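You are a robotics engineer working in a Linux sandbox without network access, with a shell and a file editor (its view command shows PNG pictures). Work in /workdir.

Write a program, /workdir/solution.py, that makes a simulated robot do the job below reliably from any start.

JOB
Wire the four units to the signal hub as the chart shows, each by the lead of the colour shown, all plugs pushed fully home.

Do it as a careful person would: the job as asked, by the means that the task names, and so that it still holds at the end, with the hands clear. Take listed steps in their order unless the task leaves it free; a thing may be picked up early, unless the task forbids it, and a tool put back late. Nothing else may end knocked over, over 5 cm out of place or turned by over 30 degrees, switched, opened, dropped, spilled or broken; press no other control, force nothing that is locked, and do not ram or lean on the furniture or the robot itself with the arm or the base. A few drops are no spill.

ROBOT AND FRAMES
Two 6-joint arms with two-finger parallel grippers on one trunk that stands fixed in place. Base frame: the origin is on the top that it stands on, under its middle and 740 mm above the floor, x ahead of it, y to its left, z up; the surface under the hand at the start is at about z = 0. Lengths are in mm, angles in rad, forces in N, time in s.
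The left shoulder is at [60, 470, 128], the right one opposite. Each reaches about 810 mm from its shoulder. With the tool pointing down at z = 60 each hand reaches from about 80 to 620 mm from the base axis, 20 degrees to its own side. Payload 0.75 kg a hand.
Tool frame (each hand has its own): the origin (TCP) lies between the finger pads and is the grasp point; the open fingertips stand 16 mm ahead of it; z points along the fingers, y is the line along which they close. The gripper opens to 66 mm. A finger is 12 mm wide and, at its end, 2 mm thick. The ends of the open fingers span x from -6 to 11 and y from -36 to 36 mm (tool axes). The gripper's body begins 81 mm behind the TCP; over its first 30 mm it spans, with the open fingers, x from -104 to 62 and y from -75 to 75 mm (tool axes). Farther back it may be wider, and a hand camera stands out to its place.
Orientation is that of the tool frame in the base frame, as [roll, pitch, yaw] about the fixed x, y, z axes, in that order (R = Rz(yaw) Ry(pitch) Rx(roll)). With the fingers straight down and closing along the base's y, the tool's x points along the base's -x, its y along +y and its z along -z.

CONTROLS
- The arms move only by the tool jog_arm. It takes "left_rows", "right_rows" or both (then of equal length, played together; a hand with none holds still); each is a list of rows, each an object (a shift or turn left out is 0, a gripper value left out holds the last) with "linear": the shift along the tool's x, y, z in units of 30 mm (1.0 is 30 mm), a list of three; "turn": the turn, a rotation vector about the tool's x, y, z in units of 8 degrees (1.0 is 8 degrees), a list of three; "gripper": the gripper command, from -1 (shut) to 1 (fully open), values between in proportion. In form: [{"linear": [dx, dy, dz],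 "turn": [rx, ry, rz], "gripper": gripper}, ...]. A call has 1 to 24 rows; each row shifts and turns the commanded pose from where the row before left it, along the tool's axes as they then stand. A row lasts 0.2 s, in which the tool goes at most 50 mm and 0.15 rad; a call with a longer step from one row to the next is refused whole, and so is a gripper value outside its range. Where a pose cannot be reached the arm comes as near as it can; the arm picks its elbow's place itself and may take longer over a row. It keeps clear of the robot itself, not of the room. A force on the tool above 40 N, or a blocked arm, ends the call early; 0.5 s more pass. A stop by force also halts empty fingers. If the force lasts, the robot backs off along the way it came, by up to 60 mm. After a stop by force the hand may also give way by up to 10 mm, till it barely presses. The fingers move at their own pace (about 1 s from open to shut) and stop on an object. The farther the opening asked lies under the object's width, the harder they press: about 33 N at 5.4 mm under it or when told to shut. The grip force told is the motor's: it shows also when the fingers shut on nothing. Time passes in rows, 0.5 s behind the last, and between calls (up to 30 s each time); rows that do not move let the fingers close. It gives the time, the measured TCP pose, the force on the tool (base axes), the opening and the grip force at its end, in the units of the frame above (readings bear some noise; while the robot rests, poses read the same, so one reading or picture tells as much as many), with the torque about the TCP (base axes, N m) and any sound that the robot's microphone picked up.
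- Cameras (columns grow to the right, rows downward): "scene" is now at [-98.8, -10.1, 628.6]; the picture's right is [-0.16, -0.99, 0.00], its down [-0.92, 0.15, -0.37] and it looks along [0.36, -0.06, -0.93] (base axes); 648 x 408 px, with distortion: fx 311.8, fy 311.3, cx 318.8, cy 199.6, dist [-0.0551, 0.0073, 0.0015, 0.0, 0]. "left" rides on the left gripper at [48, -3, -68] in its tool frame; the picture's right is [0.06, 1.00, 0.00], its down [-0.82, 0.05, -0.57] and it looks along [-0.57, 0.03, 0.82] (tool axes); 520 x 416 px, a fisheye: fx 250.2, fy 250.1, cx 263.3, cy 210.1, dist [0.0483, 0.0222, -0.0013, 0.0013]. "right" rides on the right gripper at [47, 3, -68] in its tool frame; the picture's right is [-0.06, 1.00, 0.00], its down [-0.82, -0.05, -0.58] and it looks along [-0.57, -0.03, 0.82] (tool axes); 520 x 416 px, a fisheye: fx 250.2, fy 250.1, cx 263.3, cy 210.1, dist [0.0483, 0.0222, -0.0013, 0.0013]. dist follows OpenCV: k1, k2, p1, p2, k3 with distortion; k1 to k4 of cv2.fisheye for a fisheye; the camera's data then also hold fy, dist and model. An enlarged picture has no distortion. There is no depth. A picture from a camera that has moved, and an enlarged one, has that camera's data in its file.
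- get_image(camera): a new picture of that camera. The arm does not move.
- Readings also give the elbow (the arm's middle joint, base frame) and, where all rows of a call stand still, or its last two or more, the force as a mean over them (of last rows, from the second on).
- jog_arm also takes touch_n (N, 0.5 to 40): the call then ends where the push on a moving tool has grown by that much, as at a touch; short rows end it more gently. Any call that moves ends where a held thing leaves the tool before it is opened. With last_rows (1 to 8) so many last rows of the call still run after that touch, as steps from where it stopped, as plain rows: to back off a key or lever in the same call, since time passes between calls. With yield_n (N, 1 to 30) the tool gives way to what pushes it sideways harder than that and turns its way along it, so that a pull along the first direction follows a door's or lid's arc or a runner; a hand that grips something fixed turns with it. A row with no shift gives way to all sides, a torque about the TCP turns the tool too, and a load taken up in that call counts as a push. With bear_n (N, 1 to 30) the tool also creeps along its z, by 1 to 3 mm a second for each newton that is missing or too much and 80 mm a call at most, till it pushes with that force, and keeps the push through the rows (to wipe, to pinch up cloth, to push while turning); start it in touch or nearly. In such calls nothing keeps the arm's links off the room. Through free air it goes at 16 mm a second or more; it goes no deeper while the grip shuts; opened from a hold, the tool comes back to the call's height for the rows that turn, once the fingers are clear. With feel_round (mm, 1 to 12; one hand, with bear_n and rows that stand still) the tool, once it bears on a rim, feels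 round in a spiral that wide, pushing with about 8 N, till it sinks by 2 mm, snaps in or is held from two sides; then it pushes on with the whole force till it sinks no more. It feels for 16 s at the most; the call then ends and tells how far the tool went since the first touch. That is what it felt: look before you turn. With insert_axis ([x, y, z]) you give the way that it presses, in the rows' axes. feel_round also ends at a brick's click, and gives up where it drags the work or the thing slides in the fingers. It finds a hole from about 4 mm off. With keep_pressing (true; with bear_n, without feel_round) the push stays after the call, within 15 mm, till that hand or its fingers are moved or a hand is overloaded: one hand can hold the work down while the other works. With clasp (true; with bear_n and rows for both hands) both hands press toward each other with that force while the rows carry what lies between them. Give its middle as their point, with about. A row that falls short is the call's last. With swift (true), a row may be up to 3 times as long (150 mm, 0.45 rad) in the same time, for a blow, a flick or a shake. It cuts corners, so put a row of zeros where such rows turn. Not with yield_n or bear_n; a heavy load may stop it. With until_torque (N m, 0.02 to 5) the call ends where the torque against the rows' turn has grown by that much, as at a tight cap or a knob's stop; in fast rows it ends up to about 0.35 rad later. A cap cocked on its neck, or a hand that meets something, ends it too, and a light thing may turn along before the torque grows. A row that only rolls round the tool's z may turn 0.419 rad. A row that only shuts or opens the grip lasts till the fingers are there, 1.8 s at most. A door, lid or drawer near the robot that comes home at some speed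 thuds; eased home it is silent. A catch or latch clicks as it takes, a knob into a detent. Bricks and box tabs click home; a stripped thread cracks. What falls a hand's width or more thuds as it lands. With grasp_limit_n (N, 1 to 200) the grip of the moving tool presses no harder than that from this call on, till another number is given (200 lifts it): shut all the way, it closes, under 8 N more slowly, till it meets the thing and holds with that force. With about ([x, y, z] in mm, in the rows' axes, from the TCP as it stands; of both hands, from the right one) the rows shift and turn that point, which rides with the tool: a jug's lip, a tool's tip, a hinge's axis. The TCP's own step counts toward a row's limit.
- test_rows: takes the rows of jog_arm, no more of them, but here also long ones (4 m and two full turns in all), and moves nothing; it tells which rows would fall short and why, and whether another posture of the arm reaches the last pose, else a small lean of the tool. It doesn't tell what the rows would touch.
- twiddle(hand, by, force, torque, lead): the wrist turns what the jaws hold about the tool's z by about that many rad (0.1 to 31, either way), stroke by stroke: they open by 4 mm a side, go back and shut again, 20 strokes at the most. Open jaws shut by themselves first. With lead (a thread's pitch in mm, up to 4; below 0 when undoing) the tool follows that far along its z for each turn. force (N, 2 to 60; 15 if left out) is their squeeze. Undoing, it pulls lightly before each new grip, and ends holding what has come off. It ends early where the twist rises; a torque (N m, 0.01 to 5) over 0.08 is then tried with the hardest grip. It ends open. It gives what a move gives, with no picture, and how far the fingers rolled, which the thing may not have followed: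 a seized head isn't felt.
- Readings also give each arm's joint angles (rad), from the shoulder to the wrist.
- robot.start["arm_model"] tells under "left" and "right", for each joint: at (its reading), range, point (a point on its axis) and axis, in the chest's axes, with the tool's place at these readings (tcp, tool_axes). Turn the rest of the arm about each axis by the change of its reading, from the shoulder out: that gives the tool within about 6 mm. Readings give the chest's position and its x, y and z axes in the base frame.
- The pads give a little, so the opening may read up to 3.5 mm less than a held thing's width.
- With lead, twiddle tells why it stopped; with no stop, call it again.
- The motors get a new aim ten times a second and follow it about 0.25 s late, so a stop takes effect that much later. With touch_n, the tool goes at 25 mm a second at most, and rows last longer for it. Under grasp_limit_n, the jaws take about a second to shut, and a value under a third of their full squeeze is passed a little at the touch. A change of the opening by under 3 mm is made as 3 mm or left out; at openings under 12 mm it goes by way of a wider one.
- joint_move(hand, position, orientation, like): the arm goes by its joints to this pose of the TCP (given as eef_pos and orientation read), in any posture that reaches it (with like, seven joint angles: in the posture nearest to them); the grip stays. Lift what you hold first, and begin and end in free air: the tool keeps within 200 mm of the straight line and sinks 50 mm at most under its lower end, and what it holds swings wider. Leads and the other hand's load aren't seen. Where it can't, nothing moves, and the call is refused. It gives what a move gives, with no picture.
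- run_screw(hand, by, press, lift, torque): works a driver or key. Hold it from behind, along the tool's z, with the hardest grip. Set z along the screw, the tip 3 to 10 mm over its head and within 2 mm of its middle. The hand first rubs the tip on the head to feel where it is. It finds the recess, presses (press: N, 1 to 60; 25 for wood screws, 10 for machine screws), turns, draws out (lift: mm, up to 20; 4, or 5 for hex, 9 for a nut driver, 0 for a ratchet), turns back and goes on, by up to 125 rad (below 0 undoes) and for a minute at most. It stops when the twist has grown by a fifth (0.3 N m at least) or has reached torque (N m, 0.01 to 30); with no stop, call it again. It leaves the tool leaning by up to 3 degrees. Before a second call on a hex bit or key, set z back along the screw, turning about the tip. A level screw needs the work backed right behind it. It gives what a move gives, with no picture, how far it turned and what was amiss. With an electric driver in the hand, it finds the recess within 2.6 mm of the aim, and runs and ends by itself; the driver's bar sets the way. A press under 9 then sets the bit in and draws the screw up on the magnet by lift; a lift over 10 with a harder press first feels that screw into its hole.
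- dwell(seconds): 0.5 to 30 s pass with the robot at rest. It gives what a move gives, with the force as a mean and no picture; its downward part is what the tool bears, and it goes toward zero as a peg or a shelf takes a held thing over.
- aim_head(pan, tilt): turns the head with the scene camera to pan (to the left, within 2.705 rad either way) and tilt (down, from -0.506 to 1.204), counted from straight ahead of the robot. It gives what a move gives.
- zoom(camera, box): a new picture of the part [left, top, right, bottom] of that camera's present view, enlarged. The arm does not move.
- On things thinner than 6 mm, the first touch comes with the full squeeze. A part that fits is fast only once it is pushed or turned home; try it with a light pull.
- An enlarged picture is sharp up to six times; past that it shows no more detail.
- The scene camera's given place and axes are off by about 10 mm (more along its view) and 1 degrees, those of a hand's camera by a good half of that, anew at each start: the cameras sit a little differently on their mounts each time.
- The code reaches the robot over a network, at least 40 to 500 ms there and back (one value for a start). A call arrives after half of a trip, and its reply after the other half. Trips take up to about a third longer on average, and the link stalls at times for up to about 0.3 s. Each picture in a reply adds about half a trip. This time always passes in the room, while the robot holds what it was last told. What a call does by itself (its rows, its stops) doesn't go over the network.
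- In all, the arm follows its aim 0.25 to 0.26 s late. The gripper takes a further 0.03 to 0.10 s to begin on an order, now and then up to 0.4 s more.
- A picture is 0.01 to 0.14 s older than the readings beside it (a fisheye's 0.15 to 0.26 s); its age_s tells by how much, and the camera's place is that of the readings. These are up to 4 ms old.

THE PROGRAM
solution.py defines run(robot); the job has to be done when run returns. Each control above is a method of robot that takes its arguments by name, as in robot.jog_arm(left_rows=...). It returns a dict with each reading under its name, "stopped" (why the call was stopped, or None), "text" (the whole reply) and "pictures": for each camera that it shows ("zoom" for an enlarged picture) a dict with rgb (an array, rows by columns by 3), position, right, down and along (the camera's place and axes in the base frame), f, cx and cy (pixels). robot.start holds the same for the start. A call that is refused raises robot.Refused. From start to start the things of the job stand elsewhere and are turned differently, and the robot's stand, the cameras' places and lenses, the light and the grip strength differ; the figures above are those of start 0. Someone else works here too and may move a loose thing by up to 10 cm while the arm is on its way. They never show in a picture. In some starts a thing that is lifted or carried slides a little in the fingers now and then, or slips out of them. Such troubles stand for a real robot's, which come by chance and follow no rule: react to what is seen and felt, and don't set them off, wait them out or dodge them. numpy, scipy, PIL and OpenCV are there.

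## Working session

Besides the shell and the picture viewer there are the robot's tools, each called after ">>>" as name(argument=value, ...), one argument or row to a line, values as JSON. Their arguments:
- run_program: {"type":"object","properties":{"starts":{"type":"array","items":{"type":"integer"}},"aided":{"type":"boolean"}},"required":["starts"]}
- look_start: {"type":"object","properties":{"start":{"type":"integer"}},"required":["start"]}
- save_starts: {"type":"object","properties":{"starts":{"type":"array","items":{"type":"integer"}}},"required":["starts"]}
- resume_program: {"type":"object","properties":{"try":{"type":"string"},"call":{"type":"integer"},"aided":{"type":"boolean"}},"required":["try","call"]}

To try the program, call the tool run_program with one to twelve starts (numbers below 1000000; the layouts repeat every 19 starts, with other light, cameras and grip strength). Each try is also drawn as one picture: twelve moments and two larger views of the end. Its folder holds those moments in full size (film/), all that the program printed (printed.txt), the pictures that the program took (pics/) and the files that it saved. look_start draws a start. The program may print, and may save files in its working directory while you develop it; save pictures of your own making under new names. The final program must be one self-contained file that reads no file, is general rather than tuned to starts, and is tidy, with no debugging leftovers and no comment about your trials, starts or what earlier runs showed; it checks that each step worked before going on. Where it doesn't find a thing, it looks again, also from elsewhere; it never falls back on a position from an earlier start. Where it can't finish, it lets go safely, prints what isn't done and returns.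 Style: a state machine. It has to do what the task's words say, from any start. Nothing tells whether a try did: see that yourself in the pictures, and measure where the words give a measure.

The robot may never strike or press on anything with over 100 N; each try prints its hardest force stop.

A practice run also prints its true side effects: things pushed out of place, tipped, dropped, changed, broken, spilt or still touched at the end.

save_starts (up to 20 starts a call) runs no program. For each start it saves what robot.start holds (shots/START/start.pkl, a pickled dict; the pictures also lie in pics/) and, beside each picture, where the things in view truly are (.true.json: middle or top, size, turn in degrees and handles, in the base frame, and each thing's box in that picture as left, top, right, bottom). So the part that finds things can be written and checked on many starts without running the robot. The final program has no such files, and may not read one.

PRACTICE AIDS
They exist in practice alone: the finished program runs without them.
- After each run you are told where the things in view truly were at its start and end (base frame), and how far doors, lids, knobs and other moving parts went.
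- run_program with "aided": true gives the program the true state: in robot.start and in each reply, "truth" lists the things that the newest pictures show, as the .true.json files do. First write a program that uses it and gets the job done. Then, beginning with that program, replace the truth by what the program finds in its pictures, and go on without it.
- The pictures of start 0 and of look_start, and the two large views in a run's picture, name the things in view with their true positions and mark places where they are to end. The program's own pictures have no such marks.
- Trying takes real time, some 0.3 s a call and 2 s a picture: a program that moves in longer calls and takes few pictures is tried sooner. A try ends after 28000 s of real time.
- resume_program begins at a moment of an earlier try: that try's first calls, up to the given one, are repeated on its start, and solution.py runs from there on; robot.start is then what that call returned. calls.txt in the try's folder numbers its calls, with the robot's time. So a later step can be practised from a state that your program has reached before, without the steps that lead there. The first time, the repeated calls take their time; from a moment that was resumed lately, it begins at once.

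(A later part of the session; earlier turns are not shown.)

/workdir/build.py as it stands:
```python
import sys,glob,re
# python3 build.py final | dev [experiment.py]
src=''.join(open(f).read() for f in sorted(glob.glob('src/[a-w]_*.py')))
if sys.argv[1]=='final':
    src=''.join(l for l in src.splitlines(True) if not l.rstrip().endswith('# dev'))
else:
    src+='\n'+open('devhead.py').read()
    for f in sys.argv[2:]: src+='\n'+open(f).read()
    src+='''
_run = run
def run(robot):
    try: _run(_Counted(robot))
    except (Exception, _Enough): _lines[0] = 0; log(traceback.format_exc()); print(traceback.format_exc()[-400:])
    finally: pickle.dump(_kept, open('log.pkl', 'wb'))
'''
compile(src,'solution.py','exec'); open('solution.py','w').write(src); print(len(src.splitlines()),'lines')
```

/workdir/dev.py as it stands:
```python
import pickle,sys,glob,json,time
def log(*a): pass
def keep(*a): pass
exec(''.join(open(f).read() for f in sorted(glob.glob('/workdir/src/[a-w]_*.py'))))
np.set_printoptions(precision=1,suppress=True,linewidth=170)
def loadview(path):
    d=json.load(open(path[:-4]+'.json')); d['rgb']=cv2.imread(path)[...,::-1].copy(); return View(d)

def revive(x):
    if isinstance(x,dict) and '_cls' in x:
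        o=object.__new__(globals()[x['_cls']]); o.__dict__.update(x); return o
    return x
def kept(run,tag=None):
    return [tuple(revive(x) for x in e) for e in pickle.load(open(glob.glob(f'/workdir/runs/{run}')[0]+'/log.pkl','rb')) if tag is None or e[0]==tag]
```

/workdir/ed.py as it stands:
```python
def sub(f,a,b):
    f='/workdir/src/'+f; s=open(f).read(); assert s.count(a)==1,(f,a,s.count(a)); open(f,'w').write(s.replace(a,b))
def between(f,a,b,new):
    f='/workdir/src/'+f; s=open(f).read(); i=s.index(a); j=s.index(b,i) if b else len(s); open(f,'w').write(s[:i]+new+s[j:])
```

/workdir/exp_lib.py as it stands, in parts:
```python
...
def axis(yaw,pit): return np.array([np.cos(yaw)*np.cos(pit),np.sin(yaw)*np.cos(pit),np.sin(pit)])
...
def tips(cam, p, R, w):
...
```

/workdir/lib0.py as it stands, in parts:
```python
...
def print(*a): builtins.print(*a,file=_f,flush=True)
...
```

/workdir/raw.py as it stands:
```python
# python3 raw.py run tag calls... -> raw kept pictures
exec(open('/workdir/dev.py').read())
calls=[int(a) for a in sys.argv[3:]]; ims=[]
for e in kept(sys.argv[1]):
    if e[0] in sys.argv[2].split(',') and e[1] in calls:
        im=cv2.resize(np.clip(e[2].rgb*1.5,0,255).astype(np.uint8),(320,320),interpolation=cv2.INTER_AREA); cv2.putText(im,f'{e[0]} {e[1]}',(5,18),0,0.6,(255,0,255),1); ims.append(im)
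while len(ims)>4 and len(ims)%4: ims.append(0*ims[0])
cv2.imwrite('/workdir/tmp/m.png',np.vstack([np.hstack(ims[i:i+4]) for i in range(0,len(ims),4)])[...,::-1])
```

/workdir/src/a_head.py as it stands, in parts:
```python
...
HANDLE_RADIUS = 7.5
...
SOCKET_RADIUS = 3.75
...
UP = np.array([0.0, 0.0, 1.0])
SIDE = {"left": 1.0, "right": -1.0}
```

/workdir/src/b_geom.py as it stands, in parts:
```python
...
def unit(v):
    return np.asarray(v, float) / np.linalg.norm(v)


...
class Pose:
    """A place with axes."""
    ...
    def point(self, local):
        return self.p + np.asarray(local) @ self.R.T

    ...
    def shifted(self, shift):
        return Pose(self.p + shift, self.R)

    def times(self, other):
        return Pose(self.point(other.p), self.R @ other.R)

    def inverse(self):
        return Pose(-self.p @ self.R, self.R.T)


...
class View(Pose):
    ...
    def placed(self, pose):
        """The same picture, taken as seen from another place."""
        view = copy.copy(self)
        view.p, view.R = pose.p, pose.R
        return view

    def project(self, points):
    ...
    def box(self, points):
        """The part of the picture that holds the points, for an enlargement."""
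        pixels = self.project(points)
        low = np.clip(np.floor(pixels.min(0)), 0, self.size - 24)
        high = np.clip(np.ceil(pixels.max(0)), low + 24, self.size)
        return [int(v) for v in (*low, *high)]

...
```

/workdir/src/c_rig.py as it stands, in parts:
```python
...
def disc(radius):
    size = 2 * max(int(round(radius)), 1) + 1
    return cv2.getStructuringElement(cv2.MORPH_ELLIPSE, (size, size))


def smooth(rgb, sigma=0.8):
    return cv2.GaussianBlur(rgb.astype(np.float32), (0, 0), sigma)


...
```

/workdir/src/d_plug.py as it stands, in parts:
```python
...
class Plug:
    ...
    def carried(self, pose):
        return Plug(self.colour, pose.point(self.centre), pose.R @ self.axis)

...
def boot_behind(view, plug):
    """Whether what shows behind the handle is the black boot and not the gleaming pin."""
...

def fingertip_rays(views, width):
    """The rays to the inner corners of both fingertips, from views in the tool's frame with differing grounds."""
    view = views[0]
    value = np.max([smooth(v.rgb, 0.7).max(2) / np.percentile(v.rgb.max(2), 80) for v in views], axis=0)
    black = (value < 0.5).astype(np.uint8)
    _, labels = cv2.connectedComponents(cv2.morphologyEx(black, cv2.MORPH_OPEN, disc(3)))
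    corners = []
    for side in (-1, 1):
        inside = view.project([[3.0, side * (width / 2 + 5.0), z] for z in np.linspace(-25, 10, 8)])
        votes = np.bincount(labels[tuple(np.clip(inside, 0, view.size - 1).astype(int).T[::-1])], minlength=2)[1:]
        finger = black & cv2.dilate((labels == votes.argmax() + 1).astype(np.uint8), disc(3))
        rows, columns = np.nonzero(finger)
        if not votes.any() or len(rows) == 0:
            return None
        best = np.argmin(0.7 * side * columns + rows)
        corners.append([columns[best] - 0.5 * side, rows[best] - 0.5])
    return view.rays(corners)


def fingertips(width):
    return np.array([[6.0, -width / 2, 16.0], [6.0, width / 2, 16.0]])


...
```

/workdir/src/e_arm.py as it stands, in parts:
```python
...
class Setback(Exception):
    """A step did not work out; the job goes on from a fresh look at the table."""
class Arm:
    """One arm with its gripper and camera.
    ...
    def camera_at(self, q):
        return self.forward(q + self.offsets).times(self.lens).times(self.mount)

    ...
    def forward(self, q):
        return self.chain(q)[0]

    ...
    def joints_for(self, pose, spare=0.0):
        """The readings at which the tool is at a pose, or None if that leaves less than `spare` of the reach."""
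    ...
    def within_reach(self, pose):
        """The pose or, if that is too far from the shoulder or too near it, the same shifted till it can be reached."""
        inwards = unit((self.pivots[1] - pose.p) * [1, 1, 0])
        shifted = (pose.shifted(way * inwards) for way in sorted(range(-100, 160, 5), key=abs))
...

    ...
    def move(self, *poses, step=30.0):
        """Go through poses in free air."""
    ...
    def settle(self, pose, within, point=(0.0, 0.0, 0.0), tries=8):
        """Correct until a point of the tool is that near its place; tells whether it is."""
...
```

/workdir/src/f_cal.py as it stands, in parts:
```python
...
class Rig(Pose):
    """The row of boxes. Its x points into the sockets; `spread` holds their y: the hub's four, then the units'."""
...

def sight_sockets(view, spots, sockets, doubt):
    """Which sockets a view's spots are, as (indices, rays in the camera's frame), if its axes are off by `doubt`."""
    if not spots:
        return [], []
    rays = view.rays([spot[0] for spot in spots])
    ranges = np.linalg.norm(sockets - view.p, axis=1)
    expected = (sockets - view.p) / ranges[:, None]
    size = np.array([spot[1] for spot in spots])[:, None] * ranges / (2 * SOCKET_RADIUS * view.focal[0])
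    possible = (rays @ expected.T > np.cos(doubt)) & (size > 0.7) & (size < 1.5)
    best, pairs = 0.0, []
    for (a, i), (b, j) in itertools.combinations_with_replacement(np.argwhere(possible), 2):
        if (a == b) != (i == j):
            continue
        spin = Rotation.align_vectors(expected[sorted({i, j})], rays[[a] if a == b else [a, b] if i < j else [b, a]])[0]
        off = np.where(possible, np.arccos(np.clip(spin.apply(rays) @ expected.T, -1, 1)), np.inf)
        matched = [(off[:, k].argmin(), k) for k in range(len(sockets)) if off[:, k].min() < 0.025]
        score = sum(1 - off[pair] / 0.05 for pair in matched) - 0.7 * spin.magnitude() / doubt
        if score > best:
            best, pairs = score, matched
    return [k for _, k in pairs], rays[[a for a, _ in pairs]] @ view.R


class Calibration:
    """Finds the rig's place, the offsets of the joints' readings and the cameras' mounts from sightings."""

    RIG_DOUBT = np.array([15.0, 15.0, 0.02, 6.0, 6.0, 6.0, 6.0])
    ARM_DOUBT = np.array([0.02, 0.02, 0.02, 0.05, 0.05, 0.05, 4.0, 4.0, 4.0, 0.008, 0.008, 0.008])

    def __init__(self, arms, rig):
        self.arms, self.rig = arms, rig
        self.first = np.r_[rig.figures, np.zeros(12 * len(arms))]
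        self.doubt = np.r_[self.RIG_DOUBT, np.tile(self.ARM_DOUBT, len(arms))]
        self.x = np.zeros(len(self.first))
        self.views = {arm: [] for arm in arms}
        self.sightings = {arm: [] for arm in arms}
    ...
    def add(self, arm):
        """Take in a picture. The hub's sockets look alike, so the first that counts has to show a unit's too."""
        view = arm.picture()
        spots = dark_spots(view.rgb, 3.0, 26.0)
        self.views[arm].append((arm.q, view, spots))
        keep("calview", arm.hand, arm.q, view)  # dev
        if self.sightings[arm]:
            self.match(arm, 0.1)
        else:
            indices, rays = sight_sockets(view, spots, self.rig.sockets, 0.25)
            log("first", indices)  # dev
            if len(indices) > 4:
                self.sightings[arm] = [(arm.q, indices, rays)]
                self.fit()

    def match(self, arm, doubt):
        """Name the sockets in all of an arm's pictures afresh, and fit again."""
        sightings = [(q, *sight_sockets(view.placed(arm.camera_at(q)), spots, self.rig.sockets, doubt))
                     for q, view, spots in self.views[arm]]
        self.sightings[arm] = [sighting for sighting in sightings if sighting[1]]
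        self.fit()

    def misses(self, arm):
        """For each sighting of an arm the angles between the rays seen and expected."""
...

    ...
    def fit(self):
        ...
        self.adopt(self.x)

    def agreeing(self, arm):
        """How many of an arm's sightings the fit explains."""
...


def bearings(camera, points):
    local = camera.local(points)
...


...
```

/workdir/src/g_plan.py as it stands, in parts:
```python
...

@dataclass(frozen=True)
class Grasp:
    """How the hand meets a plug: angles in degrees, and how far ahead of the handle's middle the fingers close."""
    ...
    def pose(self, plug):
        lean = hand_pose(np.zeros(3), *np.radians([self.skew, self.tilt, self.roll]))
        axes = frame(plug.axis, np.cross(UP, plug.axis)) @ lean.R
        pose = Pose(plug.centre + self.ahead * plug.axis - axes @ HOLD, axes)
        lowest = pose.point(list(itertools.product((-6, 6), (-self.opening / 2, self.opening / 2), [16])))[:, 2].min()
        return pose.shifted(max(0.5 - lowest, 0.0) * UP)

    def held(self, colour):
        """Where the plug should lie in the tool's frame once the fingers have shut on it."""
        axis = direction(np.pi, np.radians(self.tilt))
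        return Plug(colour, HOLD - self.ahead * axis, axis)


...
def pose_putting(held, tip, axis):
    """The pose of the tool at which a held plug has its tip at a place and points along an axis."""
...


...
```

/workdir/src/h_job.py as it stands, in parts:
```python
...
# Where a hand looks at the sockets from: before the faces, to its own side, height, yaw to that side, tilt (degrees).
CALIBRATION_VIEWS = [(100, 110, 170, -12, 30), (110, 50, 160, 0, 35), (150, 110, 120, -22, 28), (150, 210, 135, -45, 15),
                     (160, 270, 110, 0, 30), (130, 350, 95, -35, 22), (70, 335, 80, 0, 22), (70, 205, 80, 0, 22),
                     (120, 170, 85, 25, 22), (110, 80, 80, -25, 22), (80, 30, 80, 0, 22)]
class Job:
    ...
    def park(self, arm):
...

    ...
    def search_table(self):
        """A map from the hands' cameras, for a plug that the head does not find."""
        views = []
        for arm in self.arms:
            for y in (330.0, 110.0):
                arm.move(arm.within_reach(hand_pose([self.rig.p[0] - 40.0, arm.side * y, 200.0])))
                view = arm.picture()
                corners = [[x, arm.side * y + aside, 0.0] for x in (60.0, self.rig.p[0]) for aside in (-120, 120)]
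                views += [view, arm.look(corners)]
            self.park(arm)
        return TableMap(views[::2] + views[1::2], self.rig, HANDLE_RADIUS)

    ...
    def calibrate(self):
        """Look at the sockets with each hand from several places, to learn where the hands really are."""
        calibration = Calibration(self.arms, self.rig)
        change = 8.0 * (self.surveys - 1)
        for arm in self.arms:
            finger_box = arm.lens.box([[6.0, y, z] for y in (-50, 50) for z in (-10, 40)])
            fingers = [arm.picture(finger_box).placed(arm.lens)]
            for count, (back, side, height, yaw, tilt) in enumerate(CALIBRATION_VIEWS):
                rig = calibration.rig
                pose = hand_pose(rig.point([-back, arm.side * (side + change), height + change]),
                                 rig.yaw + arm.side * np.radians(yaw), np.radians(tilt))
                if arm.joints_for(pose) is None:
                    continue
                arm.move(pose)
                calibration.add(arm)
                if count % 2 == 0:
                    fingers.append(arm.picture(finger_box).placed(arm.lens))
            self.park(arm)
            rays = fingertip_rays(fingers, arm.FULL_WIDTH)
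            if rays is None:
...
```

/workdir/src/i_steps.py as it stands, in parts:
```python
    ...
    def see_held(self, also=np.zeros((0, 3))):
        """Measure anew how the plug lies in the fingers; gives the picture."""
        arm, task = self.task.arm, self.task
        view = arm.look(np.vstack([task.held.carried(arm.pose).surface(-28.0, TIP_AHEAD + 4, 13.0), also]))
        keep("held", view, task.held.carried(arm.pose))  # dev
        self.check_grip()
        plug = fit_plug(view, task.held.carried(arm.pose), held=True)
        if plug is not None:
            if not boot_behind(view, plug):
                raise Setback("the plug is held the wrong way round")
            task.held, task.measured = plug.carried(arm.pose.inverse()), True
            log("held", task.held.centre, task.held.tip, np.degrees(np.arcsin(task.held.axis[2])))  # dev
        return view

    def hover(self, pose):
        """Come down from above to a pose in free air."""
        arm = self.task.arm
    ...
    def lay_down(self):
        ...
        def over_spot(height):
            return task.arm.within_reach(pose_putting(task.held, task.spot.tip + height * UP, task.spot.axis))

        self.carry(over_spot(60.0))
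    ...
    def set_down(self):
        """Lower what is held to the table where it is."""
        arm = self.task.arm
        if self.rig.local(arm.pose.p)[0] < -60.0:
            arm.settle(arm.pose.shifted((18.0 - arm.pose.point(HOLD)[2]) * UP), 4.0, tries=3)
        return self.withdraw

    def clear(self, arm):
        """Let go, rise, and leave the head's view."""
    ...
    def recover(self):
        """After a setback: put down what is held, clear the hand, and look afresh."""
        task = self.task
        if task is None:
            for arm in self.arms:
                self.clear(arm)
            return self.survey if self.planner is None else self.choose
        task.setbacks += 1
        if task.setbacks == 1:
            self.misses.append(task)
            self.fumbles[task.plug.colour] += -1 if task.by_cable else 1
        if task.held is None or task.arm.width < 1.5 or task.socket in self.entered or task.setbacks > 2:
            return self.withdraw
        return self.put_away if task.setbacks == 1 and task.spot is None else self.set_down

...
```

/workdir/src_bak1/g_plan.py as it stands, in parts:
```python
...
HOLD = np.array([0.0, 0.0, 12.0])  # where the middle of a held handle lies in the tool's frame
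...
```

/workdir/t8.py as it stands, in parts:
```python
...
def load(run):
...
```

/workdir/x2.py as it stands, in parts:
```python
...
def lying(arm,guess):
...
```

View /workdir/tmp/m.png

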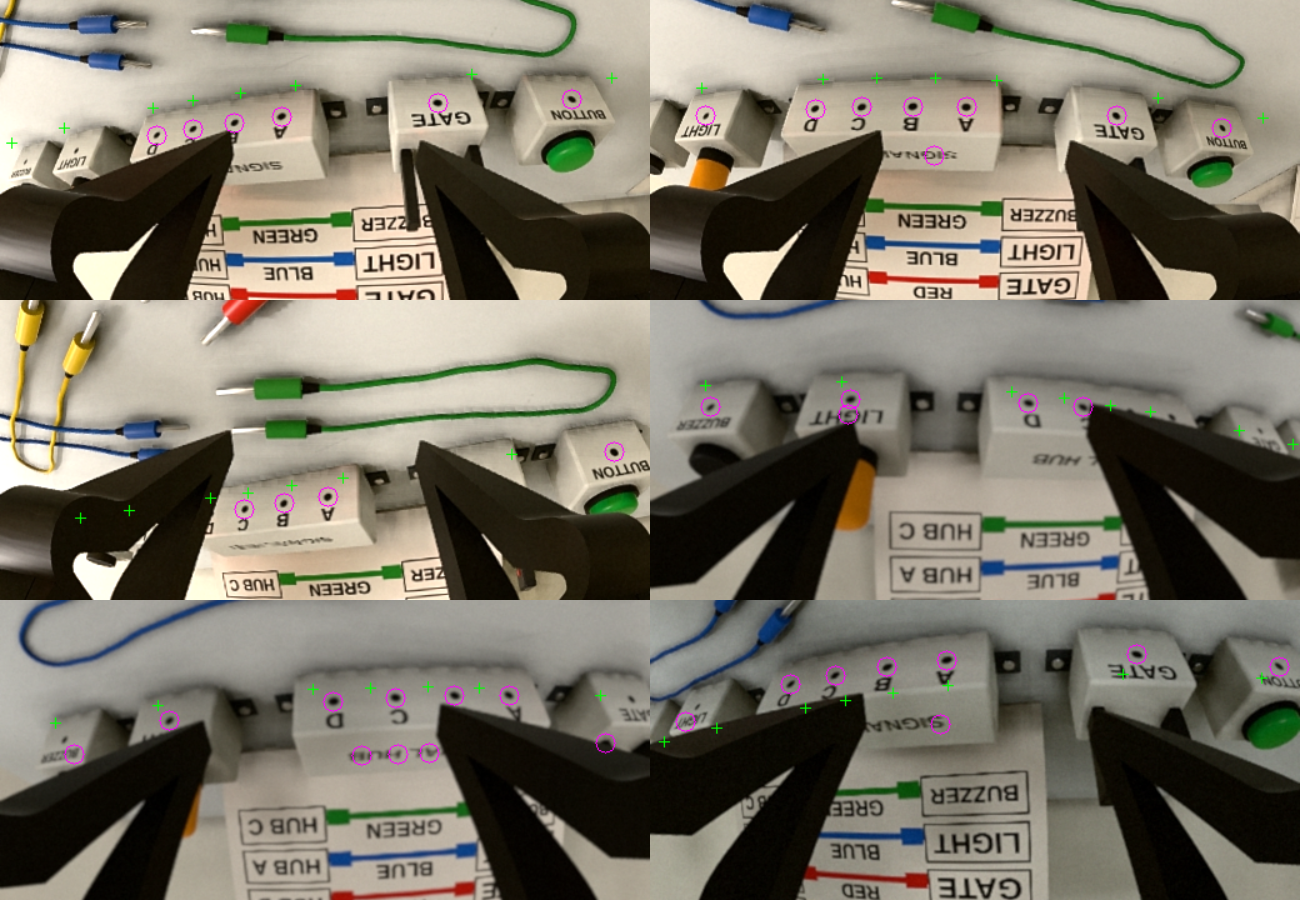

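```bash
cd /workdir && python3 - <<'E'
from ed import *
between('f_cal.py','def sight_sockets','class Calibration','''def sight_sockets(view, spots, sockets, doubt):
    """Which sockets a view's spots are if its axes are off by `doubt`: a score, their indices, and the camera's rays."""
    best, pairs = 0.0, []
    if not spots:
        return best, [], []
    rays = view.rays([spot[0] for spot in spots])
    ranges = np.linalg.norm(sockets - view.p, axis=1)
    expected = (sockets - view.p) / ranges[:, None]
    size = np.array([spot[1] for spot in spots])[:, None] * ranges / (2 * SOCKET_RADIUS * view.focal[0])
    possible = (rays @ expected.T > np.cos(doubt)) & (size > 0.65) & (size < 1.6)
    for (a, i), (b, j) in itertools.combinations_with_replacement(np.argwhere(possible), 2):
        if (a == b) != (i == j) or abs(rays[a] @ rays[b] - expected[i] @ expected[j]) > 0.03:
            continue
        count = 1 if a == b else 2
        spin = Rotation.align_vectors(expected[[i, j][:count]], rays[[a, b][:count]])[0]
        off = np.where(possible, np.arccos(np.clip(spin.apply(rays) @ expected.T, -1, 1)), np.inf)
        matched = [(off[:, k].argmin(), k) for k in range(len(sockets)) if off[:, k].min() < 0.025]
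        score = sum(1 - off[pair] / 0.05 for pair in matched) - 0.7 * spin.magnitude() / doubt
        if score > best:
            best, pairs = score, matched
    return best, [k for _, k in pairs], rays[[a for a, _ in pairs]] @ view.R


''')
sub('f_cal.py','''            indices, rays = sight_sockets(view, spots, self.rig.sockets, 0.25)
            log("first", indices)  # dev
''','''            towards = unit(self.rig.sockets[0] - view.p - self.rig.R[:, 1] * ((self.rig.sockets[0] - view.p) @ self.rig.R[:, 1]))
            _, indices, rays = max((sight_sockets(view, spots, self.rig.sockets + way * towards, 0.28)
                                    for way in range(-56, 57, 8)), key=lambda sighting: sighting[0])
            log("first", indices, _)  # dev
''')
sub('f_cal.py','''towards = unit(self.rig.sockets[0] - view.p - self.rig.R[:, 1] * ((self.rig.sockets[0] - view.p) @ self.rig.R[:, 1]))''','''towards = self.rig.R @ unit((self.rig.sockets[0] - view.p) @ self.rig.R * [1, 0, 1])''')
sub('f_cal.py','spots, self.rig.sockets, doubt))\n','spots, self.rig.sockets, doubt)[1:])\n')
sub('f_cal.py','0.05, 4.0, 4.0, 4.0, 0.008, 0.008, 0.008])','0.05, 5.0, 5.0, 10.0, 0.01, 0.01, 0.01])')
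sub('f_cal.py','RIG_DOUBT = np.array([15.0, 15.0,','RIG_DOUBT = np.array([20.0, 20.0,')
between('d_plug.py','def fingertip_rays','def fingertips(','''def fingertip_rays(lens, pictures):
    """The rays to the inner corners of both open fingertips, from pictures with differing grounds; or None."""
    left, top, right, bottom = lens.box([[6.0, y, z] for y in (-64, 64) for z in (0, 90)] + [[6.0, 0.0, -15.0]])
    value = np.max([rgb.max(2) / np.percentile(rgb.max(2), 80) for rgb in pictures], axis=0)[top:bottom, left:right]
    fine = 3
    black = (cv2.resize(smooth(value, 0.5), None, fx=fine, fy=fine, interpolation=cv2.INTER_CUBIC) < 0.5).astype(np.uint8)
    _, labels, stats, _ = cv2.connectedComponentsWithStats(cv2.morphologyEx(black, cv2.MORPH_OPEN, disc(4)))
    fingers = 1 + np.argsort(-stats[1:, cv2.CC_STAT_AREA])[:2]
    if len(fingers) < 2:
        return None
    corners = []
    for side, finger in zip((-1, 1), sorted(fingers, key=lambda label: stats[label, 0])):
        rows, columns = np.nonzero(black & cv2.dilate((labels == finger).astype(np.uint8), disc(4)))
        best = np.argmin(0.7 * side * columns + rows)
        corners.append(np.array([columns[best] + 0.5 - 0.5 * side, rows[best]]) / fine + [left - 0.5, top - 0.5])
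    return lens.rays(corners)


''')
between('h_job.py','            finger_box =','            for count, (back','')
sub('h_job.py','for count, (back, side, height, yaw, tilt) in enumerate(CALIBRATION_VIEWS):','for back, side, height, yaw, tilt in CALIBRATION_VIEWS:')
between('h_job.py','                if arm.joints_for(pose) is None:','        for arm in self.arms:\n            calibration.match','''                if arm.joints_for(pose) is not None:
                    arm.move(pose)
                    calibration.add(arm)
            self.park(arm)
            calibration.add_fingertips(arm)
''')
sub('f_cal.py','''    def match(self, arm, doubt):''','''    def add_fingertips(self, arm):
        rays = fingertip_rays(arm.lens, [view.rgb for _, view, _ in self.views[arm]])
        if rays is None:
            raise Setback(f"the {arm.hand} camera does not show the fingertips")
        self.tips[arm] = rays @ arm.lens.R
        self.fit()

    def match(self, arm, doubt):''')
sub('h_job.py','(100, 110, 170, -12, 30), (110, 50, 160, 0, 35)','(100, 110, 170, -12, 38), (110, 50, 160, 0, 42)')
E
cat > t19.py <<'E'
exec(open('dev.py').read())
import re
class R: pass
firsts=[]
def log(*a):
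    if a[0]=='first': firsts.append((a[1],round(float(a[2]),1)))
ims=[]
for d in sorted(glob.glob('runs/'+sys.argv[1])):
    run=d[5:]; n=int(run.split('start')[1]); txt=open(d+'/out.txt').read()
    fig=[float(x) for x in re.search(r'rig \[(.*?)\]',txt)[1].split()]
    r=R(); r.start=pickle.load(open(f'shots/{n%19}/start.pkl','rb'))
    for h in SIDE: r.start['pictures'][h]=dict(json.load(open(f'{d}/pics/000_{h}.json')),rgb=cv2.imread(f'{d}/pics/000_{h}.png'))
    arms={h:Arm(r,h) for h in SIDE}; vs=kept(run,'calview')
    for h,a in arms.items():
        e=[e for e in vs if e[2]==h][0]; a.lens=a.lens.placed(a.forward(e[3]).inverse().times(revive(e[4]))) if h=='left' or 1 else a.lens
    cal=Calibration(list(arms.values()),Rig(*fig)); t=time.time(); firsts.clear()
    for h,a in arms.items():
        for e in [e for e in vs if e[2]==h][:11]:
            a.q=e[3]; a.picture=lambda e=e,a=a: revive(e[4]).placed(a.camera_at(a.q)); cal.add(a)
        cal.add_fingertips(a)
        im=np.max([v.rgb for _,v,_ in cal.views[a]],axis=0)
        for p in a.lens.project(a.lens.p+100*cal.tips[a]@a.lens.R.T):
            c=p.round().astype(int); w=cv2.resize(im[c[1]-12:c[1]+13,c[0]-12:c[0]+13],None,fx=6,fy=6,interpolation=cv2.INTER_CUBIC); cv2.circle(w,tuple(((p-c+12.5)*6).astype(int)),2,(255,0,0),-1); ims.append(w)
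    for a in arms.values(): cal.match(a,0.03)
    print(run,'%.1fs'%(time.time()-t),firsts,cal.rig.figures[:2],'was',fig[:2])
    for a in arms.values(): print('   ',a.offsets*1e3,a.mount.p,cal.agreeing(a),'%d'%sum(len(m) for m in cal.misses(a)),'%.1f'%max(np.abs(m).max()*1e3 for m in cal.misses(a)),(bearings(a.lens.times(a.mount),fingertips(66))-cal.tips[a]).ravel()*1e3)
while len(ims)%8: ims.append(0*ims[0])
cv2.imwrite('tmp/m.png',np.vstack([np.hstack(ims[i:i+8]) for i in range(0,len(ims),8)])[...,::-1])
E
timeout 580 python3 t19.py '026*' | cut -c1-200
```

```text
026_start0 7.2s [([0, 1, 2, 3, 4, 5], 5.0), ([0, 1, 2, 3, 6, 7], 5.4)] [305.7  20.3] was [321.1, 9.8]
    [-9.1  0.6  4.6 22.4  2.8 10.2] [-0.8  9.3  8.8] 11 37 4.1 [ 1.   0.5  0.6 -9.2 -0.3  3.6]
    [ 6.9  4.  -1.4 -6.  -7.8 38.6] [0.9 5.4 1.3] 11 41 3.6 [ 3.3  0.1  1.3 -1.5  0.3  0.6]
026_start1 7.5s [([0, 1, 2, 3, 4, 5], 5.3), ([0, 1, 2, 3, 6, 7], 5.6)] [408.3  18. ] was [402.9, 20.1]
    [ -5.4  -6.4  11.4  23.3 -29.2  -7.9] [ 3.2  4.4 -6.3] 11 41 5.1 [ 1.8  0.3  0.7 -3.1  0.3  1. ]
    [ 13.3   2.6   2.  -42.6 -14.8  75.2] [ 0.5  5.9 -5. ] 11 38 4.2 [ 1.3  0.   0.5 -2.3  0.4  0.9]
026_start13 7.1s [([0, 1, 2, 3, 4, 5], 5.6), ([0, 1, 2, 3, 6, 7], 5.5)] [407.2  24. ] was [417.5, 16.3]
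    [  5.9   2.1   3.7 -46.6  10.5   2.3] [  3.3   3.1 -19.1] 11 45 4.2 [ 2.6  0.4  1.  -1.3  0.1  0.4]
    [ 12.9  -4.6   3.6   1.8 -36.9   6.5] [-1.6  1.2 14.3] 11 37 6.7 [-0.2  0.2 -0.  -0.2  0.3  0.1]
026_start3 7.4s [([0, 1, 2, 3, 4, 5], 4.6), ([2, 3, 6], 2.6), ([0, 1, 2, 3, 5, 7], 4.8)] [404.6  19.7] was [384.8, 30.3]
    [-17.5  -6.    2.8  42.4  17.4 -50. ] [  0.9   3.4 -12.4] 11 36 4.7 [ 0.2  0.4  0.1 -0.3  0.2  0.1]
    [  9.7  -1.4   4.4 -23.2  -2.8 -79.4] [0.4 8.1 3.7] 11 33 4.2 [ 1.2  0.   0.5 -1.8  0.4  0.7]
026_start5 7.2s [([0, 1, 2, 3, 4, 5], 5.0), ([2, 3, 6, 7], 3.5), ([0, 1, 2, 3, 6], 4.3)] [363.5  19.5] was [352.8, 29.4]
    [-12.7  -0.5   0.6  46.1 -42.   30.3] [ 7.3  0.7 -3.2] 11 43 5.3 [  0.7   0.1   0.3 -10.    0.4   2.9]
    [ -22.3    4.6   -2.8   46.1  -19.  -119.9] [-5.   6.4 12.2] 11 31 5.4 [ 4.4 -0.3  1.4 -1.2  0.2  0.7]
026_start6 7.1s [([0, 1, 2, 3, 4, 5], 5.2), ([2, 3, 6, 7], 3.5), ([0, 1, 2, 3, 6], 4.3)] [400.   21.4] was [405.3, 19.6]
    [-17.4  -2.6   5.7  33.5  36.3 -22.7] [-0.4  2.3  1. ] 11 43 3.7 [  0.6   0.3   0.3 -10.8  -0.2   3.8]
    [-27.3   4.3   0.6  79.4  24.6 -12.8] [ 1.6  6.2 10.1] 11 30 4.7 [13.5 -0.5  5.6 -1.1  0.3  0.5]
026_start8 6.5s [([0, 1, 2, 3, 4, 5], 5.2), ([0, 1, 2, 3, 6, 7], 5.4)] [406.6  17. ] was [391.2, 11.3]
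    [  7.5   1.2   3.    5.8 -22.2  57.3] [4.3 3.2 3.1] 11 40 7.0 [ 1.5  0.3  0.7 -2.3 -0.   0.7]
    [ 13.4   7.7  -4.4 -53.6   5.5 -41.4] [ 0.3 -3.1 10.7] 11 41 3.3 [ 2.1 -0.1  0.8 -4.1  0.3  1.7]
```

View /workdir/tmp/m.png

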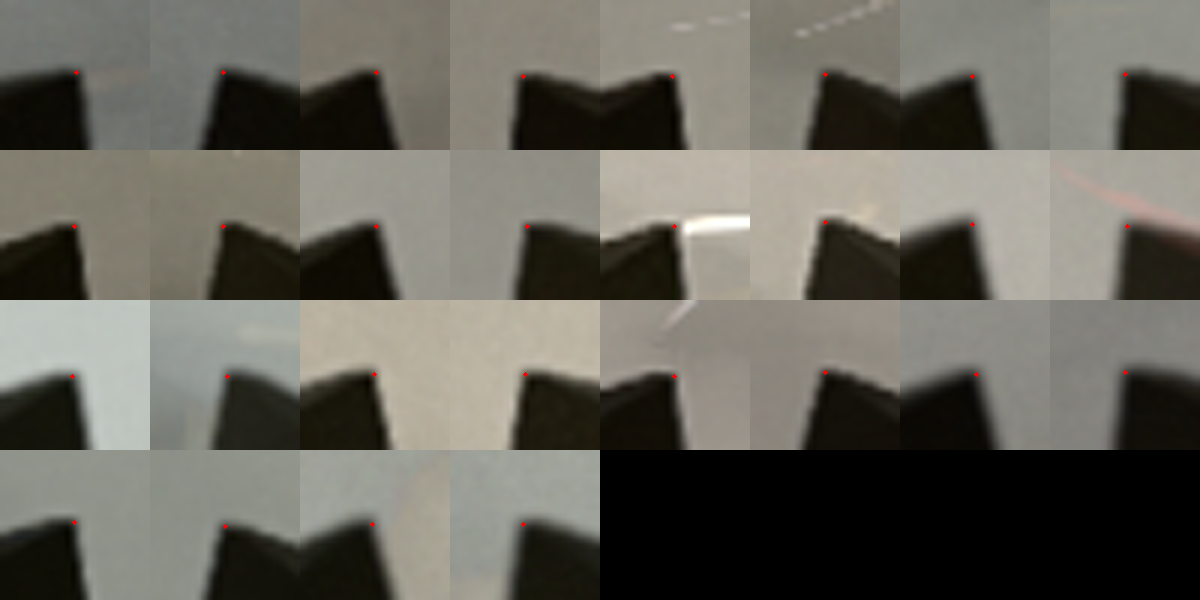

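```bash
cd /workdir && python3 - <<'E'
from ed import *
between('f_cal.py','        parts = [miss.ravel()','    def fit(self)','''        sockets = np.concatenate([[], *(miss.ravel() for arm in self.arms for miss in self.misses(arm))]) / 0.002
        tips = [bearings(arm.lens.times(arm.mount), fingertips(arm.FULL_WIDTH)) - rays for arm, rays in self.tips.items()]
        return np.r_[x, sockets / (1 + (sockets / 2) ** 2) ** 0.25, np.ravel(tips) / 0.0015]

''')
E
timeout 580 python3 t19.py '026_start[056]' | cut -c1-200; python3 summ.py 026 | grep -v -A0 'Not done' | sed 's/<<[0-9]*:\(hands\|right camera\)[^>]*>>//g' | cut -c1-700
```

```text
026_start0 6.7s [([0, 1, 2, 3, 4, 5], 5.0), ([0, 1, 2, 3, 6, 7], 5.4)] [305.8  19.9] was [321.1, 9.8]
    [-8.5 -0.4  4.9 22.5  2.5 12.6] [-1.2  9.2  9.4] 11 37 5.6 [ 2.2  1.   1.2 -3.9 -0.4  1.5]
    [ 6.1  4.2 -1.4 -5.6 -7.2 38.5] [0.8 5.3 1.2] 11 41 3.4 [ 3.3  0.3  1.3 -2.2  0.7  0.9]
026_start5 6.4s [([0, 1, 2, 3, 4, 5], 5.0), ([2, 3, 6, 7], 3.5), ([0, 1, 2, 3, 6], 4.3)] [364.1  19. ] was [352.8, 29.4]
    [-13.3  -0.9  -0.1  46.  -42.2  29.3] [ 6.7  0.7 -2.6] 11 43 5.4 [ 2.4  0.2  1.  -4.3  1.   1.4]
    [ -24.2    5.4   -3.7   46.4  -18.5 -120. ] [-4.9  6.4 12.2] 11 31 6.2 [ 3.1 -0.5  0.9 -2.2  0.5  1.2]
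026_start6 7.0s [([0, 1, 2, 3, 4, 5], 5.2), ([2, 3, 6, 7], 3.5), ([0, 1, 2, 3, 6], 4.3)] [401.2  21.2] was [405.3, 19.6]
    [-19.2  -2.9   4.6  33.5  36.2 -22.6] [-0.9  2.3  1.8] 11 43 4.2 [ 2.2  0.7  1.  -4.4 -0.2  1.5]
    [-29.6   4.3  -1.4  79.6  25.  -11.3] [ 2.4  6.1 11.3] 11 30 7.1 [ 3.7 -0.7  1.4 -2.4  0.6  1.1]
start0 All plugs are home. 
    | Rblu>6 e0 snap 14 | Lblu>0(12,-13,-30,0) e1 snap 14 | Lgre>N | Rgre>7 e0 snap 14 | Lgre>2(22,0,0,-7) e0 snap 17 | Lred>5 e0 snap 14 | Lred>3 e2 snap 23 | Ryel>N(22,0,0,-12) | Lyel>4 e0 snap 17 | Lyel>N(24,0,0,-55) | Lyel>1 e0 snap 17
start1 All plugs are home. 
    | Rblu>6 e0 snap 14 | Rblu>N(22,-13,-30,0) | Lblu>0 e1 snap 14 | Lgre>N | Rgre>7 e4 snap 17 | Lgre>N(24,0,0,-55) | Lgre>2 e0 snap 23 | Lred>5 e0 snap 17 | Lred>N | Rred>3 e0 snap 14 | Lyel>4(22,-13,0,0) <<603:ble rides on the pin>> | Lyel>4(22,0,0,-12) e6 snap 23 | Lyel>1 e1 snap 17
--
       
--
       
start6 All plugs are home. 
      | Rblu>6 e4 snap 17 | Rblu>N | Lblu>0 e2 snap 14 | Lgre>N | Rgre>7 e6 snap 14 | Lgre>2 e0 snap 17 | Ryel>N | Lyel>4 e10 snap 20 | Lyel>1 e1 snap 17 | Lred>5(22,0,0,-12) e2 snap 17 | Lred>N | Rred>3 e2 snap 20
start8 All plugs are home. 
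    | Rblu>6 e0 snap 14 | Rblu>N | Lblu>0 e0 snap 17 | Lgre>N | Rgre>7 <<302:plug lies badly in the fingers>> | Rgre>7 <<333:plug lies badly in the fingers>> <341:40N> | Lgre>N(24,0,0,-55) | Rgre>7 e8 snap 17 | Rgre>2 e0 snap 14 | Lred>5 e4 snap 20 | Lred>N | Rred>3 e1 snap 17 | Lyel>4(22,0,0,-12) e8 snap 23 | Lyel>1 e0 snap 17
start13 All plugs are home. 
    | Rblu>6 e1 snap 17 | Rblu>N | Lblu>0 e0 snap 17 | Lgre>N | Rgre>7 e6 snap 23 | Lgre>2 e0 snap 17 | Lred>5 e0 snap 14 | Lred>N | Rred>3 e2 snap 17 | Lyel>4(12,0,0,0) e6 snap 20 | Lyel>1 e0 snap 19
```

```bash
cd /workdir && awk -F'[][]' '$2>=278 && $2<=395' runs/026_start8/out.txt | grep -v '] fit\|plugs [ryb]\|] socket\|] step\|option' | sed 's/colour=//g; s/array//g; s/centre=//g; s/axis=//g' | cut -c1-230 | head -60; python3 raw.py 026_start8 held,lying 286 298 302 329 333
```

```text
[278] settle 1 [-0.5  1.  -1. ]
[278] STATE withdraw
[281] STATE choose
[283] ROUND 5 home [0, 6] {0: 29.0, 6: 28.25}
[283] plugs green [(1.37, [316.0, -39.0], -62), (1.34, [364.0, 28.0], -18), (0.56, [277.0, 55.0], 162), (0.48, [264.0, 71.0], 137)]
[283] TASK right Plug('green', ([363.5,  27.5,   7.5]), ([ 1. , -0.3,  0. ])) Grasp(tilt=22.0, roll=0.0, skew=0.0, ahead=0.0) 7 None
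[283] STATE pick
[287] lying [364.3  26.4   5.5] -18.58 1.35 moved [ 0.8 -1.1 -2. ]
[290] settle 3 [-0.5  0.1 -1.9]
[292] lying [363.8  26.6   6.8] -18.62 0.43 moved [-0.4  0.1  1.2]
[294] settle 2 [-0.1  0.2 -1.2]
[295] settle 1 [ 0.9 -0.2  0.4]
[296] grip 13.7 False
[297] STATE insert
[299] held [ 0.6 -0.  11.6] [-41.9  -0.9  29. ] 22.27
[302] held [-0.4 -0.  12.2] [-41.2  -1.3  -9.1] -27.57
[302] SETBACK the plug lies badly in the fingers
[302] STATE recover
[302] STATE put_away
[303] STATE lay_down
[306] held [-1.2 -0.2 13.2] [-43.   -1.4  -5.9] -24.6
[307] settle 1 [0.1 0.2 2.5]
[310] settle 3 [-3.6  6.2  6.4]
[310] STATE withdraw
[313] STATE choose
[315] ROUND 6 home [0, 6] {0: 29.0, 6: 28.25}
[315] plugs green [(1.22, [290.0, -205.0], -41), (1.13, [294.0, -206.0], -41), (0.88, [310.0, -212.0], -46), (0.81, [212.0, -142.0], -49), (0.79, [258.0, -176.0], 141), (0.7, [240.0, -161.0], -21)]
[315] TASK right Plug('green', ([ 309.5, -212. ,    7.5]), ([ 0.7, -0.7,  0. ])) Grasp(tilt=22.0, roll=0.0, skew=0.0, ahead=0.0) 7 None
[315] STATE pick
[319] lying [ 306.2 -213.1    5.6] -29.88 -1.38 moved [-3.3 -1.1 -1.9]
[320] settle 1 [ 0.1 -0.6 -0. ]
[322] lying [ 306.7 -212.2    6.2] -29.77 1.53 moved [0.5 0.9 0.6]
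[324] settle 2 [-0.6 -0.2 -0.9]
[326] settle 2 [0.2 0.3 0.5]
[327] grip 13.7 False
[328] STATE insert
[333] held [ 9.6  2.4 -6.7] [-29.1  -1.2  17.9] 32.26
[333] SETBACK the plug lies badly in the fingers
[333] STATE recover
[333] STATE put_away
[334] STATE lay_down
[337] held [10.4  0.9 -9.1] [-34.8   2.4  -0.9] 10.29
[340] settle 3 [ 3.3 -0.1  2.5]
[341]    REPLY stopped in row 2 (right hand): the force on the tool passed its limit at 44 N (the readings are from after the stop); the commanded pose is now the measured one ['stopped in row 2 (right hand): the force on the tool
[341] settle 0 [ 3.3 -0.1 17. ]
[341] STATE withdraw
[344] STATE choose
[346] ROUND 7 home [0, 6] {0: 28.5, 6: 28.0}
[346] plugs green [(1.28, [323.0, -109.0], -5), (1.15, [326.0, -139.0], -42), (0.86, [280.0, -102.0], 170), (0.79, [314.0, -126.0], -57)]
[346] TASK left Plug('green', ([ 336.8, -126.6,    3.3]), ([ 0.9, -0.4,  0. ])) Grasp(tilt=24.0, roll=0.0, skew=0.0, ahead=-55.0) None Plug('green', ([316.2, -27.8,   7.5]), ([ 0.9, -0.3,  0. ]))
[346] STATE pick
[350] settle 2 [ 0.5 -0.1  1.1]
[353] settle 3 [ 1.1 -0.7  0.9]
[354] grip 2.9 True
[356] STATE lay_down
[358] settle 1 [ 1.5 -1.   1.6]
[360] settle 2 [ 1.  -1.   0.5]
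[360] STATE withdraw
[363] STATE choose
[365] ROUND 8 home [0, 6] {0: 28.5, 6: 28.0}
```

View /workdir/tmp/m.png

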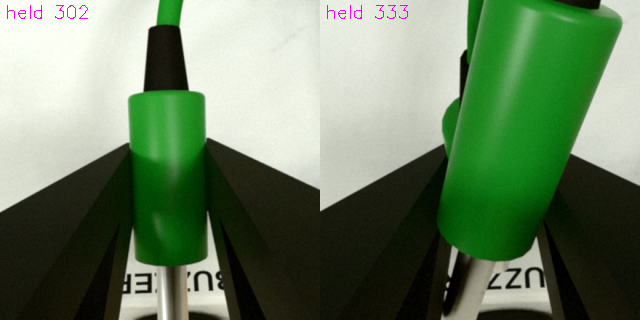

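```bash
cd /workdir && python3 - <<'E'
from ed import *
between('g_plan.py','        pose = Pose(plug.centre + self.ahead','    def held(','''        return above_table(Pose(plug.centre + self.ahead * plug.axis - axes @ HOLD, axes), self.opening)

''')
sub('g_plan.py','''@dataclass(frozen=True)
class Grasp:''','''def above_table(pose, opening):
    """The pose, raised if need be till the fingertips clear the table."""
    corners = list(itertools.product((-6.0, 6.0), (-opening / 2, opening / 2), [16.0]))
    return pose.shifted(max(0.5 - pose.point(corners)[:, 2].min(), 0.0) * UP)


@dataclass(frozen=True)
class Grasp:''')
sub('i_steps.py','''            return task.arm.within_reach(pose_putting(task.held, task.spot.tip + height * UP, task.spot.axis))
''','''            lying = above_table(pose_putting(task.held, task.spot.tip, task.spot.axis), 2 * HANDLE_RADIUS)
            return task.arm.within_reach(lying.shifted(height * UP))
''')
sub('i_steps.py','''            arm.settle(arm.pose.shifted((18.0 - arm.pose.point(HOLD)[2]) * UP), 4.0, tries=3)
''','''            for height in (35.0, 18.0):
                arm.settle(arm.within_reach(arm.pose.shifted((height - arm.pose.point(HOLD)[2]) * UP)), 4.0, tries=3)
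''')
between('i_steps.py','        if plug is not None:\n            if not boot_behind','        return view\n\n    def hover','''        if plug is not None:
            held = plug.carried(arm.pose.inverse())
            log("held", held.centre, held.tip, np.degrees(np.arcsin(held.axis[2])))  # dev
            if np.linalg.norm(np.cross(held.centre - HOLD, held.axis)) > 11.0 or abs(held.axis[1]) > 0.2:
                raise Setback("another plug has come along between the fingers")
            if not boot_behind(view, plug):
                raise Setback("the plug is held the wrong way round")
            task.held, task.measured = held, True
''')
sub('i_steps.py','''            self.fumbles[task.plug.colour] += -1 if task.by_cable else 1
''','''            self.fumbles[task.plug.colour] = 1 if task.by_cable else self.fumbles[task.plug.colour] + 1
''')
E
python3 - <<'E'
import re,glob,numpy as np
out=[]
for f in glob.glob('/workdir/runs/02[156]*/out.txt'):
    for l in open(f):
        m=re.match(r'\[(\d+)\] held \[(.*?)\] \[(.*?)\]',l)
        if m:
            c=np.array(m[2].split(),float); t=np.array(m[3].split(),float); a=(t-c)/46
            out.append((np.linalg.norm(np.cross(c-[0,0,12],a)),abs(a[1]),abs(c[1]),np.degrees(np.arcsin(a[2]))))
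out=np.array(out); print(len(out)); print(np.percentile(out,[1,5,50,95,99,100],axis=0).round(2))
E
python3 build.py dev
```

```text
490
[[3.000e-02 0.000e+00 0.000e+00 1.128e+01]
 [1.000e-01 0.000e+00 0.000e+00 1.784e+01]
 [6.000e-01 1.000e-02 2.000e-01 2.169e+01]
 [2.070e+00 2.000e-02 7.000e-01 2.331e+01]
 [5.400e+00 4.000e-02 7.000e-01 3.190e+01]
 [1.894e+01 8.000e-02 2.400e+00 3.337e+01]]
1790 lines
```

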